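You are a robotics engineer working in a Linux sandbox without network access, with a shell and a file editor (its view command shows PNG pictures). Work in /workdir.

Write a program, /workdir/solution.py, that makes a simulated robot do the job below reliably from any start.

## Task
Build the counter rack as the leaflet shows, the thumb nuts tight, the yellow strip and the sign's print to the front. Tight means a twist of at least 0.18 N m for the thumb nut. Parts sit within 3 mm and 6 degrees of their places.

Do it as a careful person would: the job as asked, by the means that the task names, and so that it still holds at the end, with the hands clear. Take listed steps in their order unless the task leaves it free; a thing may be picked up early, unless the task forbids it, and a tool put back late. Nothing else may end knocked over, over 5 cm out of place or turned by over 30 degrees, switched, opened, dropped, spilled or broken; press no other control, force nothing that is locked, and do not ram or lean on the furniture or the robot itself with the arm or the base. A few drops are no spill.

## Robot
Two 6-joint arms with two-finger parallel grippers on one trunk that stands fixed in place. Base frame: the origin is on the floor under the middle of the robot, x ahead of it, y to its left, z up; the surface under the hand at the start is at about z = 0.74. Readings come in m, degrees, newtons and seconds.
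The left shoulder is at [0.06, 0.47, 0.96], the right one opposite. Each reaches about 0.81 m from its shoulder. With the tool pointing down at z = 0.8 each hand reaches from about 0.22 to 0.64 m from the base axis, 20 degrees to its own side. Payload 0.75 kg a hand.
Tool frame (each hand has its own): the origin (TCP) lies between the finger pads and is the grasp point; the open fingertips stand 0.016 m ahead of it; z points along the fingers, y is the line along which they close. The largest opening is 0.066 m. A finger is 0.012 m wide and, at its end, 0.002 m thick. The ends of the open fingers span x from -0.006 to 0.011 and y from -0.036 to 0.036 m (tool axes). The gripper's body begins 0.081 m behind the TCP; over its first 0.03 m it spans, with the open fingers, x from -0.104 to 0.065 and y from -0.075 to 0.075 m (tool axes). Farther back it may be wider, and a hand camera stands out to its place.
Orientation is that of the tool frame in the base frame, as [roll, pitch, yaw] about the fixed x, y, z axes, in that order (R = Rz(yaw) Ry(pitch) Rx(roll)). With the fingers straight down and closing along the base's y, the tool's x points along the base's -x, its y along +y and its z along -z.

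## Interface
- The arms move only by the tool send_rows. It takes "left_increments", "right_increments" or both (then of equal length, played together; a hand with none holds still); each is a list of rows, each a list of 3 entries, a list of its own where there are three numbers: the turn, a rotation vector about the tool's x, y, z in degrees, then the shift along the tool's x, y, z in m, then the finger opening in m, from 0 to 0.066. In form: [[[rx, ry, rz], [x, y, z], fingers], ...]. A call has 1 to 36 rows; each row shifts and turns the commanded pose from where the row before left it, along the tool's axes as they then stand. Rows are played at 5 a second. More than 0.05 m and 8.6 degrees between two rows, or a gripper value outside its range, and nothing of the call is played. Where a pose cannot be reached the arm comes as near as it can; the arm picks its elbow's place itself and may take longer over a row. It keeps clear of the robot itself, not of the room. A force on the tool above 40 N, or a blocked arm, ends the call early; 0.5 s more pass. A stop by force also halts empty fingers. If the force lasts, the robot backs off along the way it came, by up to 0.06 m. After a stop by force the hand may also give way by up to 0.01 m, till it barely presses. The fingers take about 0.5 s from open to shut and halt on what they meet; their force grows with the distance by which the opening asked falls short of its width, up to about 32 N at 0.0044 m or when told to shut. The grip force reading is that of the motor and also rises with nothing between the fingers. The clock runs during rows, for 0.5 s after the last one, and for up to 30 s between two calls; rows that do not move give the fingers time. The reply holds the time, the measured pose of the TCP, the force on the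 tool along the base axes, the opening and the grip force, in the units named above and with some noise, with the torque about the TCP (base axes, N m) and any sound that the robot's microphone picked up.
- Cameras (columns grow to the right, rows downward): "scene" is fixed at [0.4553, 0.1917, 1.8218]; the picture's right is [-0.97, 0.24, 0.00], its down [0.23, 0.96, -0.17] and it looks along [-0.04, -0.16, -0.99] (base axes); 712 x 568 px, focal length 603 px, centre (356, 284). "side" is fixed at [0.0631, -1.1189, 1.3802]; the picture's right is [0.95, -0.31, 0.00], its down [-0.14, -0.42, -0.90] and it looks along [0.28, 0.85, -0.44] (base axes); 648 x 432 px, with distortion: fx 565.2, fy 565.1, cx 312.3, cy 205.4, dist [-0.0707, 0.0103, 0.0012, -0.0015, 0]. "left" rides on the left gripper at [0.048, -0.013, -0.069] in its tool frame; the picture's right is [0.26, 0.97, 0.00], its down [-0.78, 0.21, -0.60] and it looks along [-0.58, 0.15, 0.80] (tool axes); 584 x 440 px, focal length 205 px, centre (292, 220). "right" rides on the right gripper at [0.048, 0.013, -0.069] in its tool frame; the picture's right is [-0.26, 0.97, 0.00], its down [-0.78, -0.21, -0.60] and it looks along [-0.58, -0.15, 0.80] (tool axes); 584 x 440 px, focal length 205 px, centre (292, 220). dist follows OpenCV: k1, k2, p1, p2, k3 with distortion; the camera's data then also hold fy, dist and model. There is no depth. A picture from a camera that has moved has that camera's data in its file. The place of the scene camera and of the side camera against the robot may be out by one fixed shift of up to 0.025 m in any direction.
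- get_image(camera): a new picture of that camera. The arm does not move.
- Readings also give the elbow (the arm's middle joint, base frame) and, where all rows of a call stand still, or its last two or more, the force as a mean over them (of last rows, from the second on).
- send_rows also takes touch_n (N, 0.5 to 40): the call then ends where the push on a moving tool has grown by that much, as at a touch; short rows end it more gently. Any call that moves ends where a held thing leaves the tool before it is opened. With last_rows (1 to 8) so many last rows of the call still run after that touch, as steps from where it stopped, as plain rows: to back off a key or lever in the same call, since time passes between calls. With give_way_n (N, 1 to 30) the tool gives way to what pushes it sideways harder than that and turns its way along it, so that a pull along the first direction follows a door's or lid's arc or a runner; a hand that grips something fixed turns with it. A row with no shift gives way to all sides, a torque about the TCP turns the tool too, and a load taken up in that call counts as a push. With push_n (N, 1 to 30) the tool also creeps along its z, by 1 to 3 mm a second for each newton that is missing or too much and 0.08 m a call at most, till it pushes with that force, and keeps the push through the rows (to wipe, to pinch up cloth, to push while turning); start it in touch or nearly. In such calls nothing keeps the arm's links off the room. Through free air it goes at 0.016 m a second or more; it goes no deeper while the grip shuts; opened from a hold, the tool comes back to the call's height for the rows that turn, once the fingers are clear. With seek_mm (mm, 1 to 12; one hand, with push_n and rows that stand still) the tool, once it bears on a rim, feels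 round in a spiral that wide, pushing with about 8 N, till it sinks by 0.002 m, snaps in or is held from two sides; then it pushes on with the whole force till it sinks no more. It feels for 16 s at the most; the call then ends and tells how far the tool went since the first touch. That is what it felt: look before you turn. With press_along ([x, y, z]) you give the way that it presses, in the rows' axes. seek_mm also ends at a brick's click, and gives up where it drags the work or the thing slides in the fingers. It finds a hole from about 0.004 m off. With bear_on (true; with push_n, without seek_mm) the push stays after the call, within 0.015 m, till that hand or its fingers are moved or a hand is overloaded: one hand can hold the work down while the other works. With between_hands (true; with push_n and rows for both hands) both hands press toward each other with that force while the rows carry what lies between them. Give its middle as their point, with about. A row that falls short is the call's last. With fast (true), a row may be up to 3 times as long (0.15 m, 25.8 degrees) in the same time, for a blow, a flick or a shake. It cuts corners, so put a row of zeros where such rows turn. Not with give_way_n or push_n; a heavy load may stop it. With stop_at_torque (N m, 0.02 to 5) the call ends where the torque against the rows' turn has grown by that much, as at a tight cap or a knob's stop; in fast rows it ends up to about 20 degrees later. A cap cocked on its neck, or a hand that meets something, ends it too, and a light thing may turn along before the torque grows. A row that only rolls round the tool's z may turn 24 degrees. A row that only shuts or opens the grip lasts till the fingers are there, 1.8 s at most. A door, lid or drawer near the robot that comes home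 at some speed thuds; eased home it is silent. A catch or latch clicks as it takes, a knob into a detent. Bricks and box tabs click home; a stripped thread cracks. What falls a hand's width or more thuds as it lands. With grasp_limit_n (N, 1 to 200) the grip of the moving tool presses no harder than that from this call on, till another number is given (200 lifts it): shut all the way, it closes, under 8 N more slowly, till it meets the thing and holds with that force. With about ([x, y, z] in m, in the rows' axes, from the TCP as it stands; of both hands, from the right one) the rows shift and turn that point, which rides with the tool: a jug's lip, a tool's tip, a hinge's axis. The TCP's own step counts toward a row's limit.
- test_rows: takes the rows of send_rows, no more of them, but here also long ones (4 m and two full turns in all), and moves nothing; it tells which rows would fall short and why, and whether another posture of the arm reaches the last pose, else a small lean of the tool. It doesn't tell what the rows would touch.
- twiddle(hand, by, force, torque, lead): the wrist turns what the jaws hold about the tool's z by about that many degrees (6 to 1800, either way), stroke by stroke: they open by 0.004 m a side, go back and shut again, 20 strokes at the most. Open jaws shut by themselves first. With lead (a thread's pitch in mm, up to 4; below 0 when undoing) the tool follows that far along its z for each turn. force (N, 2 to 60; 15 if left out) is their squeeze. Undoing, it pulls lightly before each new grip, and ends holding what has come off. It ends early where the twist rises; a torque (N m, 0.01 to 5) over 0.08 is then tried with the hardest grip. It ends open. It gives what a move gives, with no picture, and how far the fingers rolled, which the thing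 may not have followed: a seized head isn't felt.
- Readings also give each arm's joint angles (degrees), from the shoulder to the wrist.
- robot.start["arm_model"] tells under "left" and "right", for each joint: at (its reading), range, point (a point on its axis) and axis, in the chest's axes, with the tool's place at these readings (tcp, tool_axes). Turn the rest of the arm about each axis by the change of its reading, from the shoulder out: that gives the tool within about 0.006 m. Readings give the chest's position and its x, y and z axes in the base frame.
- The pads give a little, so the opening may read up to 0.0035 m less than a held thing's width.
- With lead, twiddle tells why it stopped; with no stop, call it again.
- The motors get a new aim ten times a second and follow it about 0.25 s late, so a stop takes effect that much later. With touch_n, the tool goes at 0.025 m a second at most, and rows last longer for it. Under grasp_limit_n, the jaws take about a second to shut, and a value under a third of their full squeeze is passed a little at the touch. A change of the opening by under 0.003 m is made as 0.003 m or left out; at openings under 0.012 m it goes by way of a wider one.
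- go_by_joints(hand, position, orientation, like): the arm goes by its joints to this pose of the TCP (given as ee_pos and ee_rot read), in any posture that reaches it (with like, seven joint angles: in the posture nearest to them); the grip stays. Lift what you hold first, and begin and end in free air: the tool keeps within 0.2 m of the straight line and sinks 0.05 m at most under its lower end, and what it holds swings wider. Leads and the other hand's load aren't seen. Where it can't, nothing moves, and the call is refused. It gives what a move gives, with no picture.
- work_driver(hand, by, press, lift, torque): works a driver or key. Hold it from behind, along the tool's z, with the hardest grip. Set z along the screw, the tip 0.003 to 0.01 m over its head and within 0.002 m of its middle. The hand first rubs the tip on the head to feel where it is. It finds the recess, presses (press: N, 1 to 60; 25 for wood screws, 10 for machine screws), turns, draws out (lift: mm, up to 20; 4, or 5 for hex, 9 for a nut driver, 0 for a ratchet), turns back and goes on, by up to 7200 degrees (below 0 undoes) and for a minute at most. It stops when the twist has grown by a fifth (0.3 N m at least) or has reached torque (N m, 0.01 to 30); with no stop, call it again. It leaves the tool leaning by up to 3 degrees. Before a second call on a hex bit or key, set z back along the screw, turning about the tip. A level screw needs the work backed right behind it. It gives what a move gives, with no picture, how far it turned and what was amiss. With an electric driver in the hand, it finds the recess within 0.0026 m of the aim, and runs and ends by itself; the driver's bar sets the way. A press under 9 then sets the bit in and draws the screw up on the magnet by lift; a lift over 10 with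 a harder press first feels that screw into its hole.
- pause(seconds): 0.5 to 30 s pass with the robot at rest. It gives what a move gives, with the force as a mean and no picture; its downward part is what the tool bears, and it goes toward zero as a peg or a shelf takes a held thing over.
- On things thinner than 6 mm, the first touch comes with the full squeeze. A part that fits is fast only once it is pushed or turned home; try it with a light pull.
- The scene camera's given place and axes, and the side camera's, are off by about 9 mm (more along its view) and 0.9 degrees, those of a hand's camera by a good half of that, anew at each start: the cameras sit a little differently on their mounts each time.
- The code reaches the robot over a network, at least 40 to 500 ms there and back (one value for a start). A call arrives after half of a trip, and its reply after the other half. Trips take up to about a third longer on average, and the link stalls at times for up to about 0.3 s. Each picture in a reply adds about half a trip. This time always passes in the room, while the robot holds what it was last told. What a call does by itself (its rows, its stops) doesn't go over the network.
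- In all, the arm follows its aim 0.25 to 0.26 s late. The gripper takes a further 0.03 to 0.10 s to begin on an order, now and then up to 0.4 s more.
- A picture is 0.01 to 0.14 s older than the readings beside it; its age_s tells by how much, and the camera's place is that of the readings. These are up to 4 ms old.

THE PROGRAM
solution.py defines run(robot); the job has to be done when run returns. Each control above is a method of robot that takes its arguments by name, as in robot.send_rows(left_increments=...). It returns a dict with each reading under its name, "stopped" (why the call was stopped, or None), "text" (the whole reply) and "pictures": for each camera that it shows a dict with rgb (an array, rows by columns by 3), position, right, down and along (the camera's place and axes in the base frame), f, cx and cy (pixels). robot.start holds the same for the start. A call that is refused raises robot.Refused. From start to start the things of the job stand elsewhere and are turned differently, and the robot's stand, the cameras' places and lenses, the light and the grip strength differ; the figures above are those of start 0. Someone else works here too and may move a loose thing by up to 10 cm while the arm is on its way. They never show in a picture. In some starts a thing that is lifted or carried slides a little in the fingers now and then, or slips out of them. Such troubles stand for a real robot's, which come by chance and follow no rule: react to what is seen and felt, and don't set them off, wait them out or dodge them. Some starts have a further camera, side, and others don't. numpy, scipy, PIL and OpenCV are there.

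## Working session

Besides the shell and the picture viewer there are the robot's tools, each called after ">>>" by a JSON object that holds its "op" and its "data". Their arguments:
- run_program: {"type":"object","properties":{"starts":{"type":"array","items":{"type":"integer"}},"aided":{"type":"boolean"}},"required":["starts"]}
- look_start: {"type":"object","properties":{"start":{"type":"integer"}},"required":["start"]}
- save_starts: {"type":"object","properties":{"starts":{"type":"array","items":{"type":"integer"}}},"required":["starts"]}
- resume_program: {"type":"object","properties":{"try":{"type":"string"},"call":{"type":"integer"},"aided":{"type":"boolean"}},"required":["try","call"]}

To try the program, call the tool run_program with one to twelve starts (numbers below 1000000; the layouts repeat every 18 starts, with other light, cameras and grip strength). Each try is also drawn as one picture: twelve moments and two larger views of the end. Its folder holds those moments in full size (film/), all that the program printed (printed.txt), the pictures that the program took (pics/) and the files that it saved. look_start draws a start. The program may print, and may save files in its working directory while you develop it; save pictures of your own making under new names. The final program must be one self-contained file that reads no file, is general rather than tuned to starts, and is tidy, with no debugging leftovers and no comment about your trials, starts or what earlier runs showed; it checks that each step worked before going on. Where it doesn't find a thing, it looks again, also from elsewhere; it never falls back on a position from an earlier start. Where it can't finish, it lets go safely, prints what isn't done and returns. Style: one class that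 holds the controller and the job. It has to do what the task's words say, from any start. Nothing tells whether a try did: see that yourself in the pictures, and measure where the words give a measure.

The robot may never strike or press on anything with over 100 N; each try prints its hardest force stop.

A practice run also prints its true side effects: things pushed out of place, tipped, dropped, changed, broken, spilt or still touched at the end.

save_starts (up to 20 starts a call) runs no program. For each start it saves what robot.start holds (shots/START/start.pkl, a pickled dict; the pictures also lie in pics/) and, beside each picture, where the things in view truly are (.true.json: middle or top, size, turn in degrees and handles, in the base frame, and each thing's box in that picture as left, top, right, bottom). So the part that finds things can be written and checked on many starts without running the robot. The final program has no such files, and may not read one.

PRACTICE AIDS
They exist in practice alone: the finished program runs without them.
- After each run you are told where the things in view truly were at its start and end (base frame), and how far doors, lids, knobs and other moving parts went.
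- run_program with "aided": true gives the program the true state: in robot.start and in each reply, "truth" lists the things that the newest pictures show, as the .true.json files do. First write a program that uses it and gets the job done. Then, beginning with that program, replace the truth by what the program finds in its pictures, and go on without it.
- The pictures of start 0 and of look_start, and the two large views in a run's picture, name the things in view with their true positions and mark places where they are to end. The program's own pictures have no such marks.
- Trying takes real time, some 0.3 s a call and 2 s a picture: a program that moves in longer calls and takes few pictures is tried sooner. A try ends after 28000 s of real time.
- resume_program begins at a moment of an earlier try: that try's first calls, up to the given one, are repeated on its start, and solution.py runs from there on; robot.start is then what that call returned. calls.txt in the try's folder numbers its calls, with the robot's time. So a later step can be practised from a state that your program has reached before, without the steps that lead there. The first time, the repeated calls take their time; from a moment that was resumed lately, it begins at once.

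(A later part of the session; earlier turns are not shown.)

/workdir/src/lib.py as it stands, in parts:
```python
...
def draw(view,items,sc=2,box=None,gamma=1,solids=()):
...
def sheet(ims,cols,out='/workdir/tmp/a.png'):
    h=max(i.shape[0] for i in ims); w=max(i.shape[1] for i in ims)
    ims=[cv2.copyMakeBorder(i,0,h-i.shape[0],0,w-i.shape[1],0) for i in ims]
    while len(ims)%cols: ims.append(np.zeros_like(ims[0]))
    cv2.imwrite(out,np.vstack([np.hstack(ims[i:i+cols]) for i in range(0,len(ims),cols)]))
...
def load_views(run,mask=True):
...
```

```bash
cd /workdir; grep -v "EXTRA" runs/009_start4/log.txt | cut -c1-210 | head -72
```

```text
[23] CHECKPOINT cal
[23] grip guard lean 0.0 [ -5.  28. 100.   0.  52.  95.] [-59.  27. 100.   0.  52.  30.]
[25] sight guard True 49 0.53 [ 0.8 -1.8 -0.2 -0.   0.1 -0.9]
[27] settle left True 1 [-1.3  0.4 -1.5] -> [0.2 0.1 0.7] [-0.1  0.1 -0.1]
[30] lifted left tcp [0.4867 0.4301 0.8548] F [-0.3, 0.4, -7.5] T [-0.02, -0.27, 0.03] open 0.0037 26.8 lag [-0.  -2.4 -0.9 -0.1  0.3  0.2]
[31] hold guard 40 0.62 [ 4.4 -1.7 -0.1 -2.4 -0.1 -0.9]
[33] settle left True 1 [-2.5  3.2  1. ] -> [ 1.1 -1.6  2.1] [-0.5 -0.3 -0. ]
[34] sight base True 115 0.86 [ 1.2  0.9 -0.3  0.2  0.1  0.1]
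[36] hold guard 13 0.2 [ 0.5  0.1 -0.4  0.3  0.2  0.5]
[39] settle left True 2 [ 1.6 -1.9  1.8] -> [-0.6  0.6 -0.3] [-0.1 -0.  -0.1]
[42] down left tcp [0.2804 0.1052 0.828 ] F [-0.91, -0.41, 3.51] T [0.01, 0.17, 0.05] open 0.0035 27.4 lag [ 0.2 -0.2  0.   0.2  0.1  0.1]
[42] rel [ 2.2 -1.6 11.9  0.1 -0.2 -0.2] entry 23.0
[43] press 0 left tcp [0.2818 0.1051 0.8188] F [0.25, -1.93, 12.38] T [0.24, 0.2, 0.08] open 0.0035 26.6 lag [ 0.1  0.3  0.2  0.1 -0.5 -0.1]
[43]    rel [ 2.5 -0.1  2.7  0.3 -0.3 -0.3] [([0.287, 0.109, 0.785], -89.0, 1, [0.756, 0.814])]
[44] press 6 left tcp [0.2818 0.1051 0.8186] F [3.24, -5.3, 18.09] T [0.04, -0.11, 0.01] open 0.0035 27.7 lag [-0.   1.1  0.5 -0.4  0.5  0. ]
[44]    rel [ 2.6 -0.1  2.5  0.3 -0.4 -0.3] [([0.287, 0.109, 0.785], -89.0, 1, [0.756, 0.814])]
[45] press 12 left tcp [0.2795 0.105  0.8179] F [2.3, -4.99, 28.22] T [-0.17, -0.19, -0.16] open 0.0035 26.5 lag [ 0.1  2.4  1.1 -0.1  0.3 -0. ]
[45]    rel [ 2.6 -2.9  1.7 -0.2 -0.4 -0.1] [([0.286, 0.109, 0.785], -88.0, 4, [0.756, 0.814])]
[46] press 20 left tcp [0.2755 0.1192 0.7899] F [12.12, -11.97, 12.74] T [0.24, 0.11, -0.17] open 0.0 20.3 lag [-0.6  0.9  1.1 -0.6  0.7 -0.4]
[46]    rel [-15.4  -9.  -26.2  -2.3   3.    0.2] [([0.284, 0.109, 0.785], -88.0, 8, [0.756, 0.814])]
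[47] STOP send_rows stopped in row 4 (left hand): the held thing left the tool; the commanded pose is now the measured one
[47] press 28 left tcp [0.2736 0.1274 0.7771] F [3.3, -3.4, -0.3] T [0.29, 0.29, 0.01] open 0.0 20.5 lag [-0.  -1.5 -0.3  0.  -0.   0. ]
[47]    rel [-25.3 -11.8 -38.9  -3.5   4.5   0.1] [([0.283, 0.109, 0.785], -88.0, 7, [0.756, 0.814])]
[48]    relaxed [-25.2 -11.2 -38.9  -3.4   4.4   0.1]
[49] pull left tcp [0.2784 0.1219 0.7865] F [-0.36, 1.06, -3.08] T [-0.27, -0.09, 0.03] open 0.0 20.4 lag [-0.  -3.1 -0.5  0.1 -0.1  0.1]
[49]    pulled [-18.5  -6.2 -29.5  -2.5   3.4   0.1]
[54]    true [([0.284, 0.108, 0.785], -88.0, 6, [0.756, 0.814])] [([0.353, 0.111, 0.759], -88.0, 0, [0.74, 0.778])]
[56] CHECKPOINT guard
[56] grip post lean 55.00394833255903 [ 60.  60.  49. -46. 101. 123.] [64. 64. 41. -6. 20.  7.]
[58] sight post True 52 0.83 [ 2.   6.  -0.1  0.1  0.  -0. ]
[60] settle right True 1 [0.3 0.6 3.7] -> [-0.1 -0.  -0.1] [ 0.4  0.  -0. ]
[63] lifted right tcp [ 0.4237 -0.1172  0.8749] F [1.4, 1.2, -7.5] T [0.29, 0.0, 0.15] open 0.0191 27.1 lag [ 0.1 -2.2 -1.4 -0.5  0.7 -0.3]
[64] hold post 54 0.75 [-0.1 -0.7  0.1 -0.3 -0.7  0.4]
[65] settle right True 0 [ 0.7 -1.4  0.5] -> [ 0.7 -1.4  0.5] [-0.1 -0.1  0.1]
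[66] sight base False 0 0.0 [0. 0. 0. 0. 0. 0.]
[66] hold post 57 0.78 [-0.7  0.3 -0.   0.   0.4 -0. ]
[69] settle right True 2 [-0.4 -1.5 -0.5] -> [-0.1 -0.2  0.1] [-0.1 -0.  -0. ]
[71] down right tcp [0.3915 0.1992 0.8581] F [2.05, 6.26, 3.48] T [-0.14, 0.0, -0.04] open 0.0191 26.6 lag [ 0.1  0.2 -0.1 -0.7 -0.2  0.8]
[71] rel [ 0.4 -1.6 12.9 -0.   0.1  0.3] entry 24.0
[72] press 0 right tcp [0.3916 0.1991 0.8475] F [-5.79, -15.93, 7.36] T [-0.21, 0.21, -0.03] open 0.0191 26.8 lag [ 0.1  0.7 -0.4 -0.3 -0.4  0.2]
[72]    rel [ 0.3 -1.7  2.3 -0.1  0.2  0.1] [([0.398, 0.206, 0.825], 32.0, 1, [0.756, 0.894])]
[73] press 6 right tcp [0.3907 0.1973 0.8469] F [8.52, 21.66, 15.5] T [0.22, -0.01, -0.04] open 0.0191 26.8 lag [ 0.   2.8  0.5  0.9  1.9 -0.9]
[73]    rel [ 2.8 -2.   1.7 -0.4 -0.1 -0.2] [([0.397, 0.204, 0.825], 32.0, 3, [0.756, 0.895])]
[74] press 12 right tcp [0.3894 0.1945 0.8426] F [6.73, 16.65, 27.35] T [0.53, -0.3, 0.01] open 0.0191 27.1 lag [ 0.2  4.9  2.2 -0.8  2.4  1. ]
[74]    rel [ 7.9 -2.8 -2.7 -1.  -1.4 -0.3] [([0.396, 0.203, 0.825], 32.0, 5, [0.755, 0.895])]
[75] STOP send_rows stopped in row 4 (right hand): the held thing left the tool; the commanded pose is now the measured one
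[75] press 20 right tcp [0.3791 0.1721 0.7734] F [5.4, 12.5, -0.2] T [-0.25, 0.15, -0.05] open 0.0 21.4 lag [-0.  -2.  -0.3  0.1 -0.   0. ]
[75]    rel [ 46.7  -1.2 -71.3  -0.8 -10.1  -1.1] [([0.398, 0.208, 0.825], 29.0, 1, [0.756, 0.894])]
[76] STOP send_rows stopped in row 5 (right hand): the force on the tool passed its limit at 40 N (the readings are from after the stop); the commanded pose is now the measured one
[76] press 28 right tcp [0.3783 0.1708 0.7733] F [-3.0, -5.7, 1.5] T [0.0, 0.04, -0.02] open 0.0 21.3 lag [-0.  -2.  -0.3  0.1 -0.   0. ]
[76]    rel [ 48.2  -1.8 -71.4  -1.1 -10.1  -1.4] [([0.398, 0.207, 0.825], 29.0, 0, [0.756, 0.894])]
[77]    relaxed [ 48.1  -1.8 -71.3  -1.1 -10.1  -1.4]
[78] pull right tcp [0.3838 0.1848 0.8099] F [-0.34, -0.34, -5.85] T [-0.3, 0.08, -0.03] open 0.0 21.0 lag [-0.  -4.3 -0.1 -0.7 -0.7  0.6]
[78]    pulled [ 26.1  -3.6 -35.3  -1.3  -5.7  -0.9]
[83]    true [([0.398, 0.207, 0.825], 30.0, 0, [0.756, 0.894])] [([0.353, 0.111, 0.759], -88.0, 0, [0.74, 0.778])]
[83] grip post lean 40.10704565915762 [ 46.  60.  40. -20. 115. 148.] [ 69.  59.  41.   8.  40. -12.]
[86] sight post True 65 0.87 [-1.8  6.   0.9  0.2  0.1 -0. ]
[87] settle right True 0 [ 0.4  0.5 -1. ] -> [ 0.4  0.5 -1. ] [ 0.5 -0.1 -0.1]
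[90] lifted right tcp [ 0.4275 -0.1725  0.8909] F [-2.1, -2.8, -7.6] T [0.24, -0.13, 0.11] open 0.0189 27.3 lag [ 0.1 -3.5 -0.2 -0.4 -0.1  0.1]
[91] hold post 55 0.6 [-0.4 -0.1 -0.3  0.1 -0.  -0.1]
[94] settle right True 2 [-0.8  2.5  4.4] -> [-0.   0.4  2.6] [ 0.2  0.  -0.1]
[95] sight base True 56 0.9 [-1.5 -1.3  0.5 -0.  -0.2 -0. ]
[95] hold post 60 0.65 [-0.5  0.6 -0.1 -0.  -0.3  0. ]
[97] settle right True 1 [-1.5 -3.7 -3.8] -> [-0.3  0.5 -1.8] [-0.1 -0.1  0. ]
[99] down right tcp [0.298  0.2014 0.8746] F [1.89, 5.02, 4.02] T [-0.21, 0.02, 0.01] open 0.0189 27.2 lag [ 0.  -1.   0.9  0.7 -0.8 -0.4]
[99] rel [-2.6  0.6 13.6  0.3  0.3  0. ] entry 24.0
[100] press 0 right tcp [0.2983 0.2019 0.8626] F [6.64, 16.95, 9.38] T [-0.43, 0.09, 0.03] open 0.0191 27.1 lag [ 0.  -0.6  0.3  0.5 -0.1 -0.5]
[100]    rel [-4.4  0.5  1.7  0.2  0.9 -0.1] [([0.302, 0.206, 0.825], 91.0, 1, [0.756, 0.894])]
[101] press 6 right tcp [0.298  0.2005 0.8621] F [1.98, 4.86, 17.8] T [0.06, 0.14, -0.02] open 0.0191 26.6 lag [-0.   1.8  0.8 -0.6  0.9  0.1]
[101]    rel [-2.   0.4  1.1  0.2  0.4 -0. ] [([0.302, 0.205, 0.825], 91.0, 0, [0.756, 0.894])]
[102] press 12 right tcp [0.2965 0.1967 0.8569] F [3.2, 9.81, 27.71] T [0.26, 0.12, -0.02] open 0.0191 27.0 lag [-0.2  4.2  1.3 -0.4  1.9 -0.1]
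[102]    rel [ 4.5  0.7 -4.1  0.7 -0.9  0.3] [([0.301, 0.202, 0.825], 89.0, 2, [0.756, 0.894])]
```

```bash
cd /workdir; grep -v "EXTRA" runs/009_start6/log.txt | cut -c1-210 | head -50; grep EXTRA runs/009_start4/log.txt | cut -c1-200 | head -8; ls runs/009_start4/*.jpg | xargs -n1 basename | tr '\n' ' '
```

```text
[23] CHECKPOINT cal
[23] grip guard lean 0.0 [-8. 34. 90.  0. 57. 79.] [-53.  35.  86.   0.  59.  38.]
[25] sight guard True 86 0.63 [ 1.1 11.  -0.5 -0.2  0.1 -0.6]
[29] settle left True 3 [ 1.9 -0.3  1.5] -> [ 0.2  0.8 -0.1] [-0.   0.  -0.1]
[32] lifted left tcp [0.5353 0.4078 0.8546] F [1.9, -0.1, -7.2] T [0.01, -0.33, -0.02] open 0.005 31.9 lag [-0.  -2.5 -0.9 -0.1  0.5  0.2]
[33] hold guard 57 0.78 [ 1.3  7.3  0.3  7.5 -0.2 -0.1]
[34] settle left True 0 [ 0.8 -1.4  0.6] -> [ 0.8 -1.4  0.6] [-0.1 -0.2  0.4]
[35] sight base True 86 0.84 [ 0.1 -0.2  0.3  0.1 -0.1 -0.2]
[37] hold guard 33 0.46 [ 1.9  1.4 -0.2  2.1 -0.3  3.4]
[40] settle left True 2 [ 3. -3.  2.] -> [ 0.1  0.5 -0.5] [-0.1 -0.1  0.1]
[43] down left tcp [0.3513 0.0926 0.829 ] F [0.32, -1.2, 4.47] T [0.04, 0.12, 0.04] open 0.005 32.0 lag [ 0.  -0.3  0.  -0.  -0.1  0.3]
[43] rel [ 0.6  0.8 11.2 -0.  -0.2  0.4] entry 23.0
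[44] press 0 left tcp [0.3549 0.0955 0.8227] F [1.83, 3.3, 13.62] T [0.23, 0.42, 0.08] open 0.005 32.1 lag [-0.5  0.6 -0.  -0.2 -0.7  0.3]
[44]    rel [-2.2  4.6  4.8  0.3 -0.3  0.7] [([0.335, 0.102, 0.79], -95.0, 16, [0.755, 0.825])]
[45] press 6 left tcp [0.3546 0.0994 0.8159] F [2.07, -1.75, 13.37] T [0.16, 0.34, 0.05] open 0.005 32.6 lag [-0.1  0.7  0.1  0.1 -0.1  0. ]
[45]    rel [-7.2  4.2 -1.8  0.2  0.6  0.5] [([0.335, 0.104, 0.784], -93.0, 17, [0.756, 0.813])]
[46] press 12 left tcp [0.3512 0.1087 0.7928] F [1.84, -1.41, 10.03] T [-0.02, 0.41, 0.21] open 0.0043 32.0 lag [-0.   0.4  0.3  0.3 -0.1  0.2]
[46]    rel [-19.2  -0.7 -24.8  -0.9   3.1   0.3] [([0.326, 0.114, 0.767], -93.0, 30, [0.739, 0.795])]
[47] press 20 left tcp [0.3485 0.1174 0.7726] F [8.88, -9.93, 32.74] T [-0.03, 0.09, 0.03] open 0.0023 32.2 lag [ 0.   2.7  0.7  0.4 -0.1  0.1]
[47]    rel [-30.2  -3.9 -44.7  -1.2   5.1  -0.3] [([0.312, 0.121, 0.781], -96.0, 103, [0.757, 0.805])]
[48] STOP send_rows stopped in row 3 (left hand): the force on the tool passed its limit at 46 N (the readings are from after the stop); the commanded pose is now the measured one
[48] press 28 left tcp [0.3482 0.1171 0.7723] F [3.5, -3.8, 5.1] T [-0.24, -0.29, 0.03] open 0.0023 31.8 lag [-0.  -1.7 -0.3  0.1 -0.  -0. ]
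[48]    rel [-29.9  -4.2 -45.   -1.2   5.1  -0.3] [([0.312, 0.121, 0.781], -96.0, 102, [0.757, 0.805])]
[49]    relaxed [-29.9  -4.2 -44.9  -1.2   5.1  -0.3]
[50] pull left tcp [0.3518 0.1114 0.7868] F [3.01, -3.43, -5.8] T [0.24, 0.09, -0.06] open 0.0023 31.8 lag [-0.  -3.2 -0.5 -0.1 -0.1 -0.1]
[50]    pulled [-22.8   0.3 -30.8  -0.5   3.9  -0.1]
[55]    true [([0.31, 0.125, 0.766], -96.0, 70, [0.738, 0.793])] [([0.404, 0.093, 0.759], -91.0, 0, [0.74, 0.778])]
[57] CHECKPOINT guard
[47] EXTRA send_rows {'stopped in row 4 (left hand)': 'the held thing left the tool; the commanded pose is now the measured one'}
[75] EXTRA send_rows {'stopped in row 4 (right hand)': 'the held thing left the tool; the commanded pose is now the measured one'}
[76] EXTRA send_rows {'right hand out of reach, approached as far as the arm can': 'row 4 (row 4: joint 2 at its end (1 is at the shoulder); short by 0.018 m and 2.0 degrees)', 'stops so far': '1, the
[77] EXTRA send_rows {'stops so far': '1, the hardest at 40 N'}
[78] EXTRA send_rows {'stops so far': '1, the hardest at 40 N'}
[79] EXTRA send_rows {'right hand out of reach, approached as far as the arm can': 'row 4 (row 4: joint 2 at its end (1 is at the shoulder); short by 0.021 m and 2.0 degrees)', 'stops so far': '1, the
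[80] EXTRA send_rows {'stops so far': '1, the hardest at 40 N'}
[81] EXTRA send_rows {'stops so far': '1, the hardest at 40 N'}
v025_guard.jpg v031_held.jpg v034_base.jpg v034_held.jpg v058_post.jpg v064_held.jpg v066_base.jpg v066_held.jpg v086_post.jpg v091_held.jpg v095_base.jpg v095_held.jpg v114_post.jpg v121_held.jpg v125_base.jpg v125_held.jpg v147_post.jpg v152_held.jpg v154_base.jpg v154_held.jpg 
```

```bash
cd /workdir; ls runs/009_start6/pics/*.png | xargs -n1 basename | tail -9 | tr '\n' ' '; cat > tmp/a.py <<'EOF'
exec(open('/workdir/src/lib.py').read())
ims=[]
for r,fs in (('009_start4',('v031_held','v034_held')),('009_start6',('v033_held','v035_held'))):
    V=[v for v in load_views(r) if v.tag=='guard']
    ims+=[cv2.imread(f'/workdir/runs/{r}/{f}.jpg')[:400,300:900] for f in fs]
    ims.append(draw(V[5],[],2,(142,60,442,260),.7))
V=[v for v in load_views('009_start4') if v.tag=='post']
for f in('v066_held','v095_held','v125_held','v154_held'): ims.append(cv2.imread(f'/workdir/runs/009_start4/{f}.jpg')[:400,300:900])
ims+=[draw(V[i],[],2,(142,0,442,200),.7) for i in(3,18)]
sheet(ims,3)
EOF
python3 tmp/a.py
```

```text
027_right.png 030_right.png 034_left.png 045_left.png 048_left.png 051_right.png 056_left.png 057_right.png 073_left.png 
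```

View /workdir/tmp/a.png

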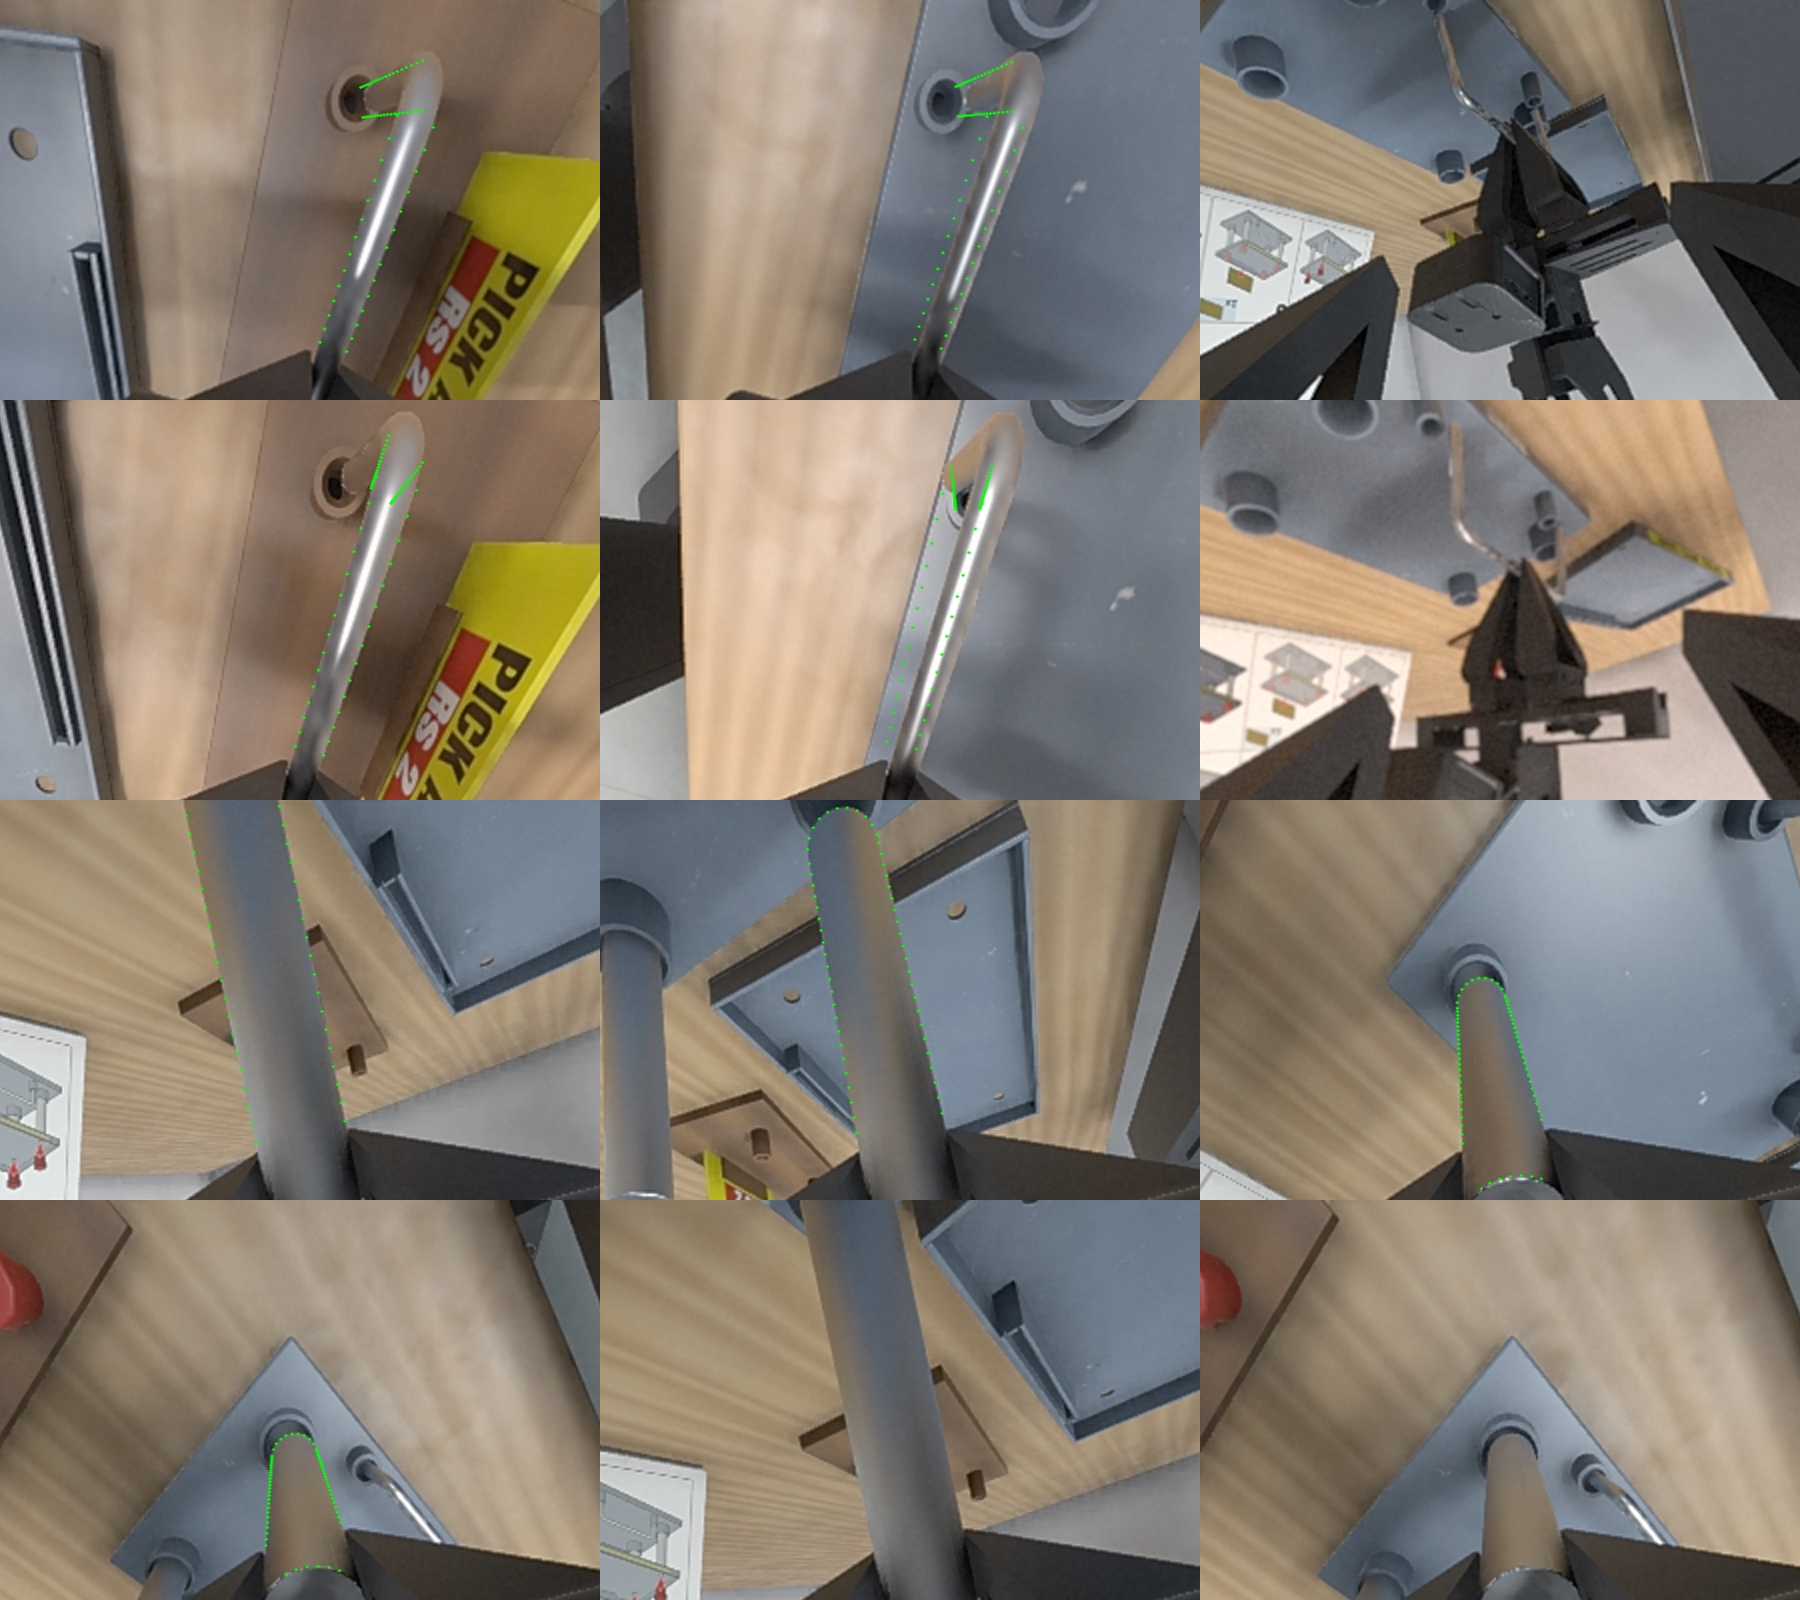

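```bash
cd /workdir; ls runs/009_start4/film | tr '\n' ' '; python3 -c "
import cv2
im=cv2.imread('runs/009_start4/film.png'); print(im.shape); h=im.shape[0]; cv2.imwrite('tmp/a.png',im[int(h*0.55):])"; grep -iE "sound|click|thud" runs/009_start*/log.txt | cut -c1-200 | head -5; grep -E "true|press (0|12)" runs/009_start4/log.txt | tail -7 | cut -c1-200
```

```text
00_0s.png 01_18s.png 02_49s.png 03_70s.png 04_89s.png 05_108s.png 06_136s.png 07_163s.png 08_200s.png 09_236s.png 10_292s.png 11_321s.png (1000, 1280, 3)
[111]    true [([0.302, 0.204, 0.825], 87.0, 0, [0.756, 0.894])] [([0.353, 0.111, 0.759], -88.0, 0, [0.74, 0.778])]
[133] press 0 right tcp [0.3999 0.019  0.876 ] F [3.78, 4.99, 9.29] T [-0.32, 0.28, -0.04] open 0.0191 26.8 lag [ 0.  -0.4  0.4  0.3 -0.5 -0.2]
[135] press 12 right tcp [0.397  0.0127 0.8699] F [3.58, 3.98, 24.87] T [0.11, 0.05, 0.02] open 0.0191 26.8 lag [ 0.   3.   1.1 -0.1  0.5  0.1]
[144]    true [([0.405, 0.017, 0.825], -97.0, 0, [0.756, 0.894])] [([0.353, 0.111, 0.759], -88.0, 0, [0.74, 0.778])]
[159] press 0 right tcp [0.3062 0.0173 0.8728] F [3.64, 8.79, 13.84] T [-0.49, 0.17, -0.05] open 0.0191 27.2 lag [-0.1 -0.2  0.6  0.  -0.5 -0.3]
[161] press 12 right tcp [0.3042 0.0134 0.8634] F [-2.74, -6.31, 22.67] T [0.09, 0.17, -0.02] open 0.0191 27.6 lag [-0.   2.5  0.9 -0.1 -0.3 -0.2]
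[170]    true [([0.309, 0.015, 0.825], -61.0, 0, [0.756, 0.894])] [([0.353, 0.111, 0.759], -88.0, 0, [0.74, 0.778])]
```

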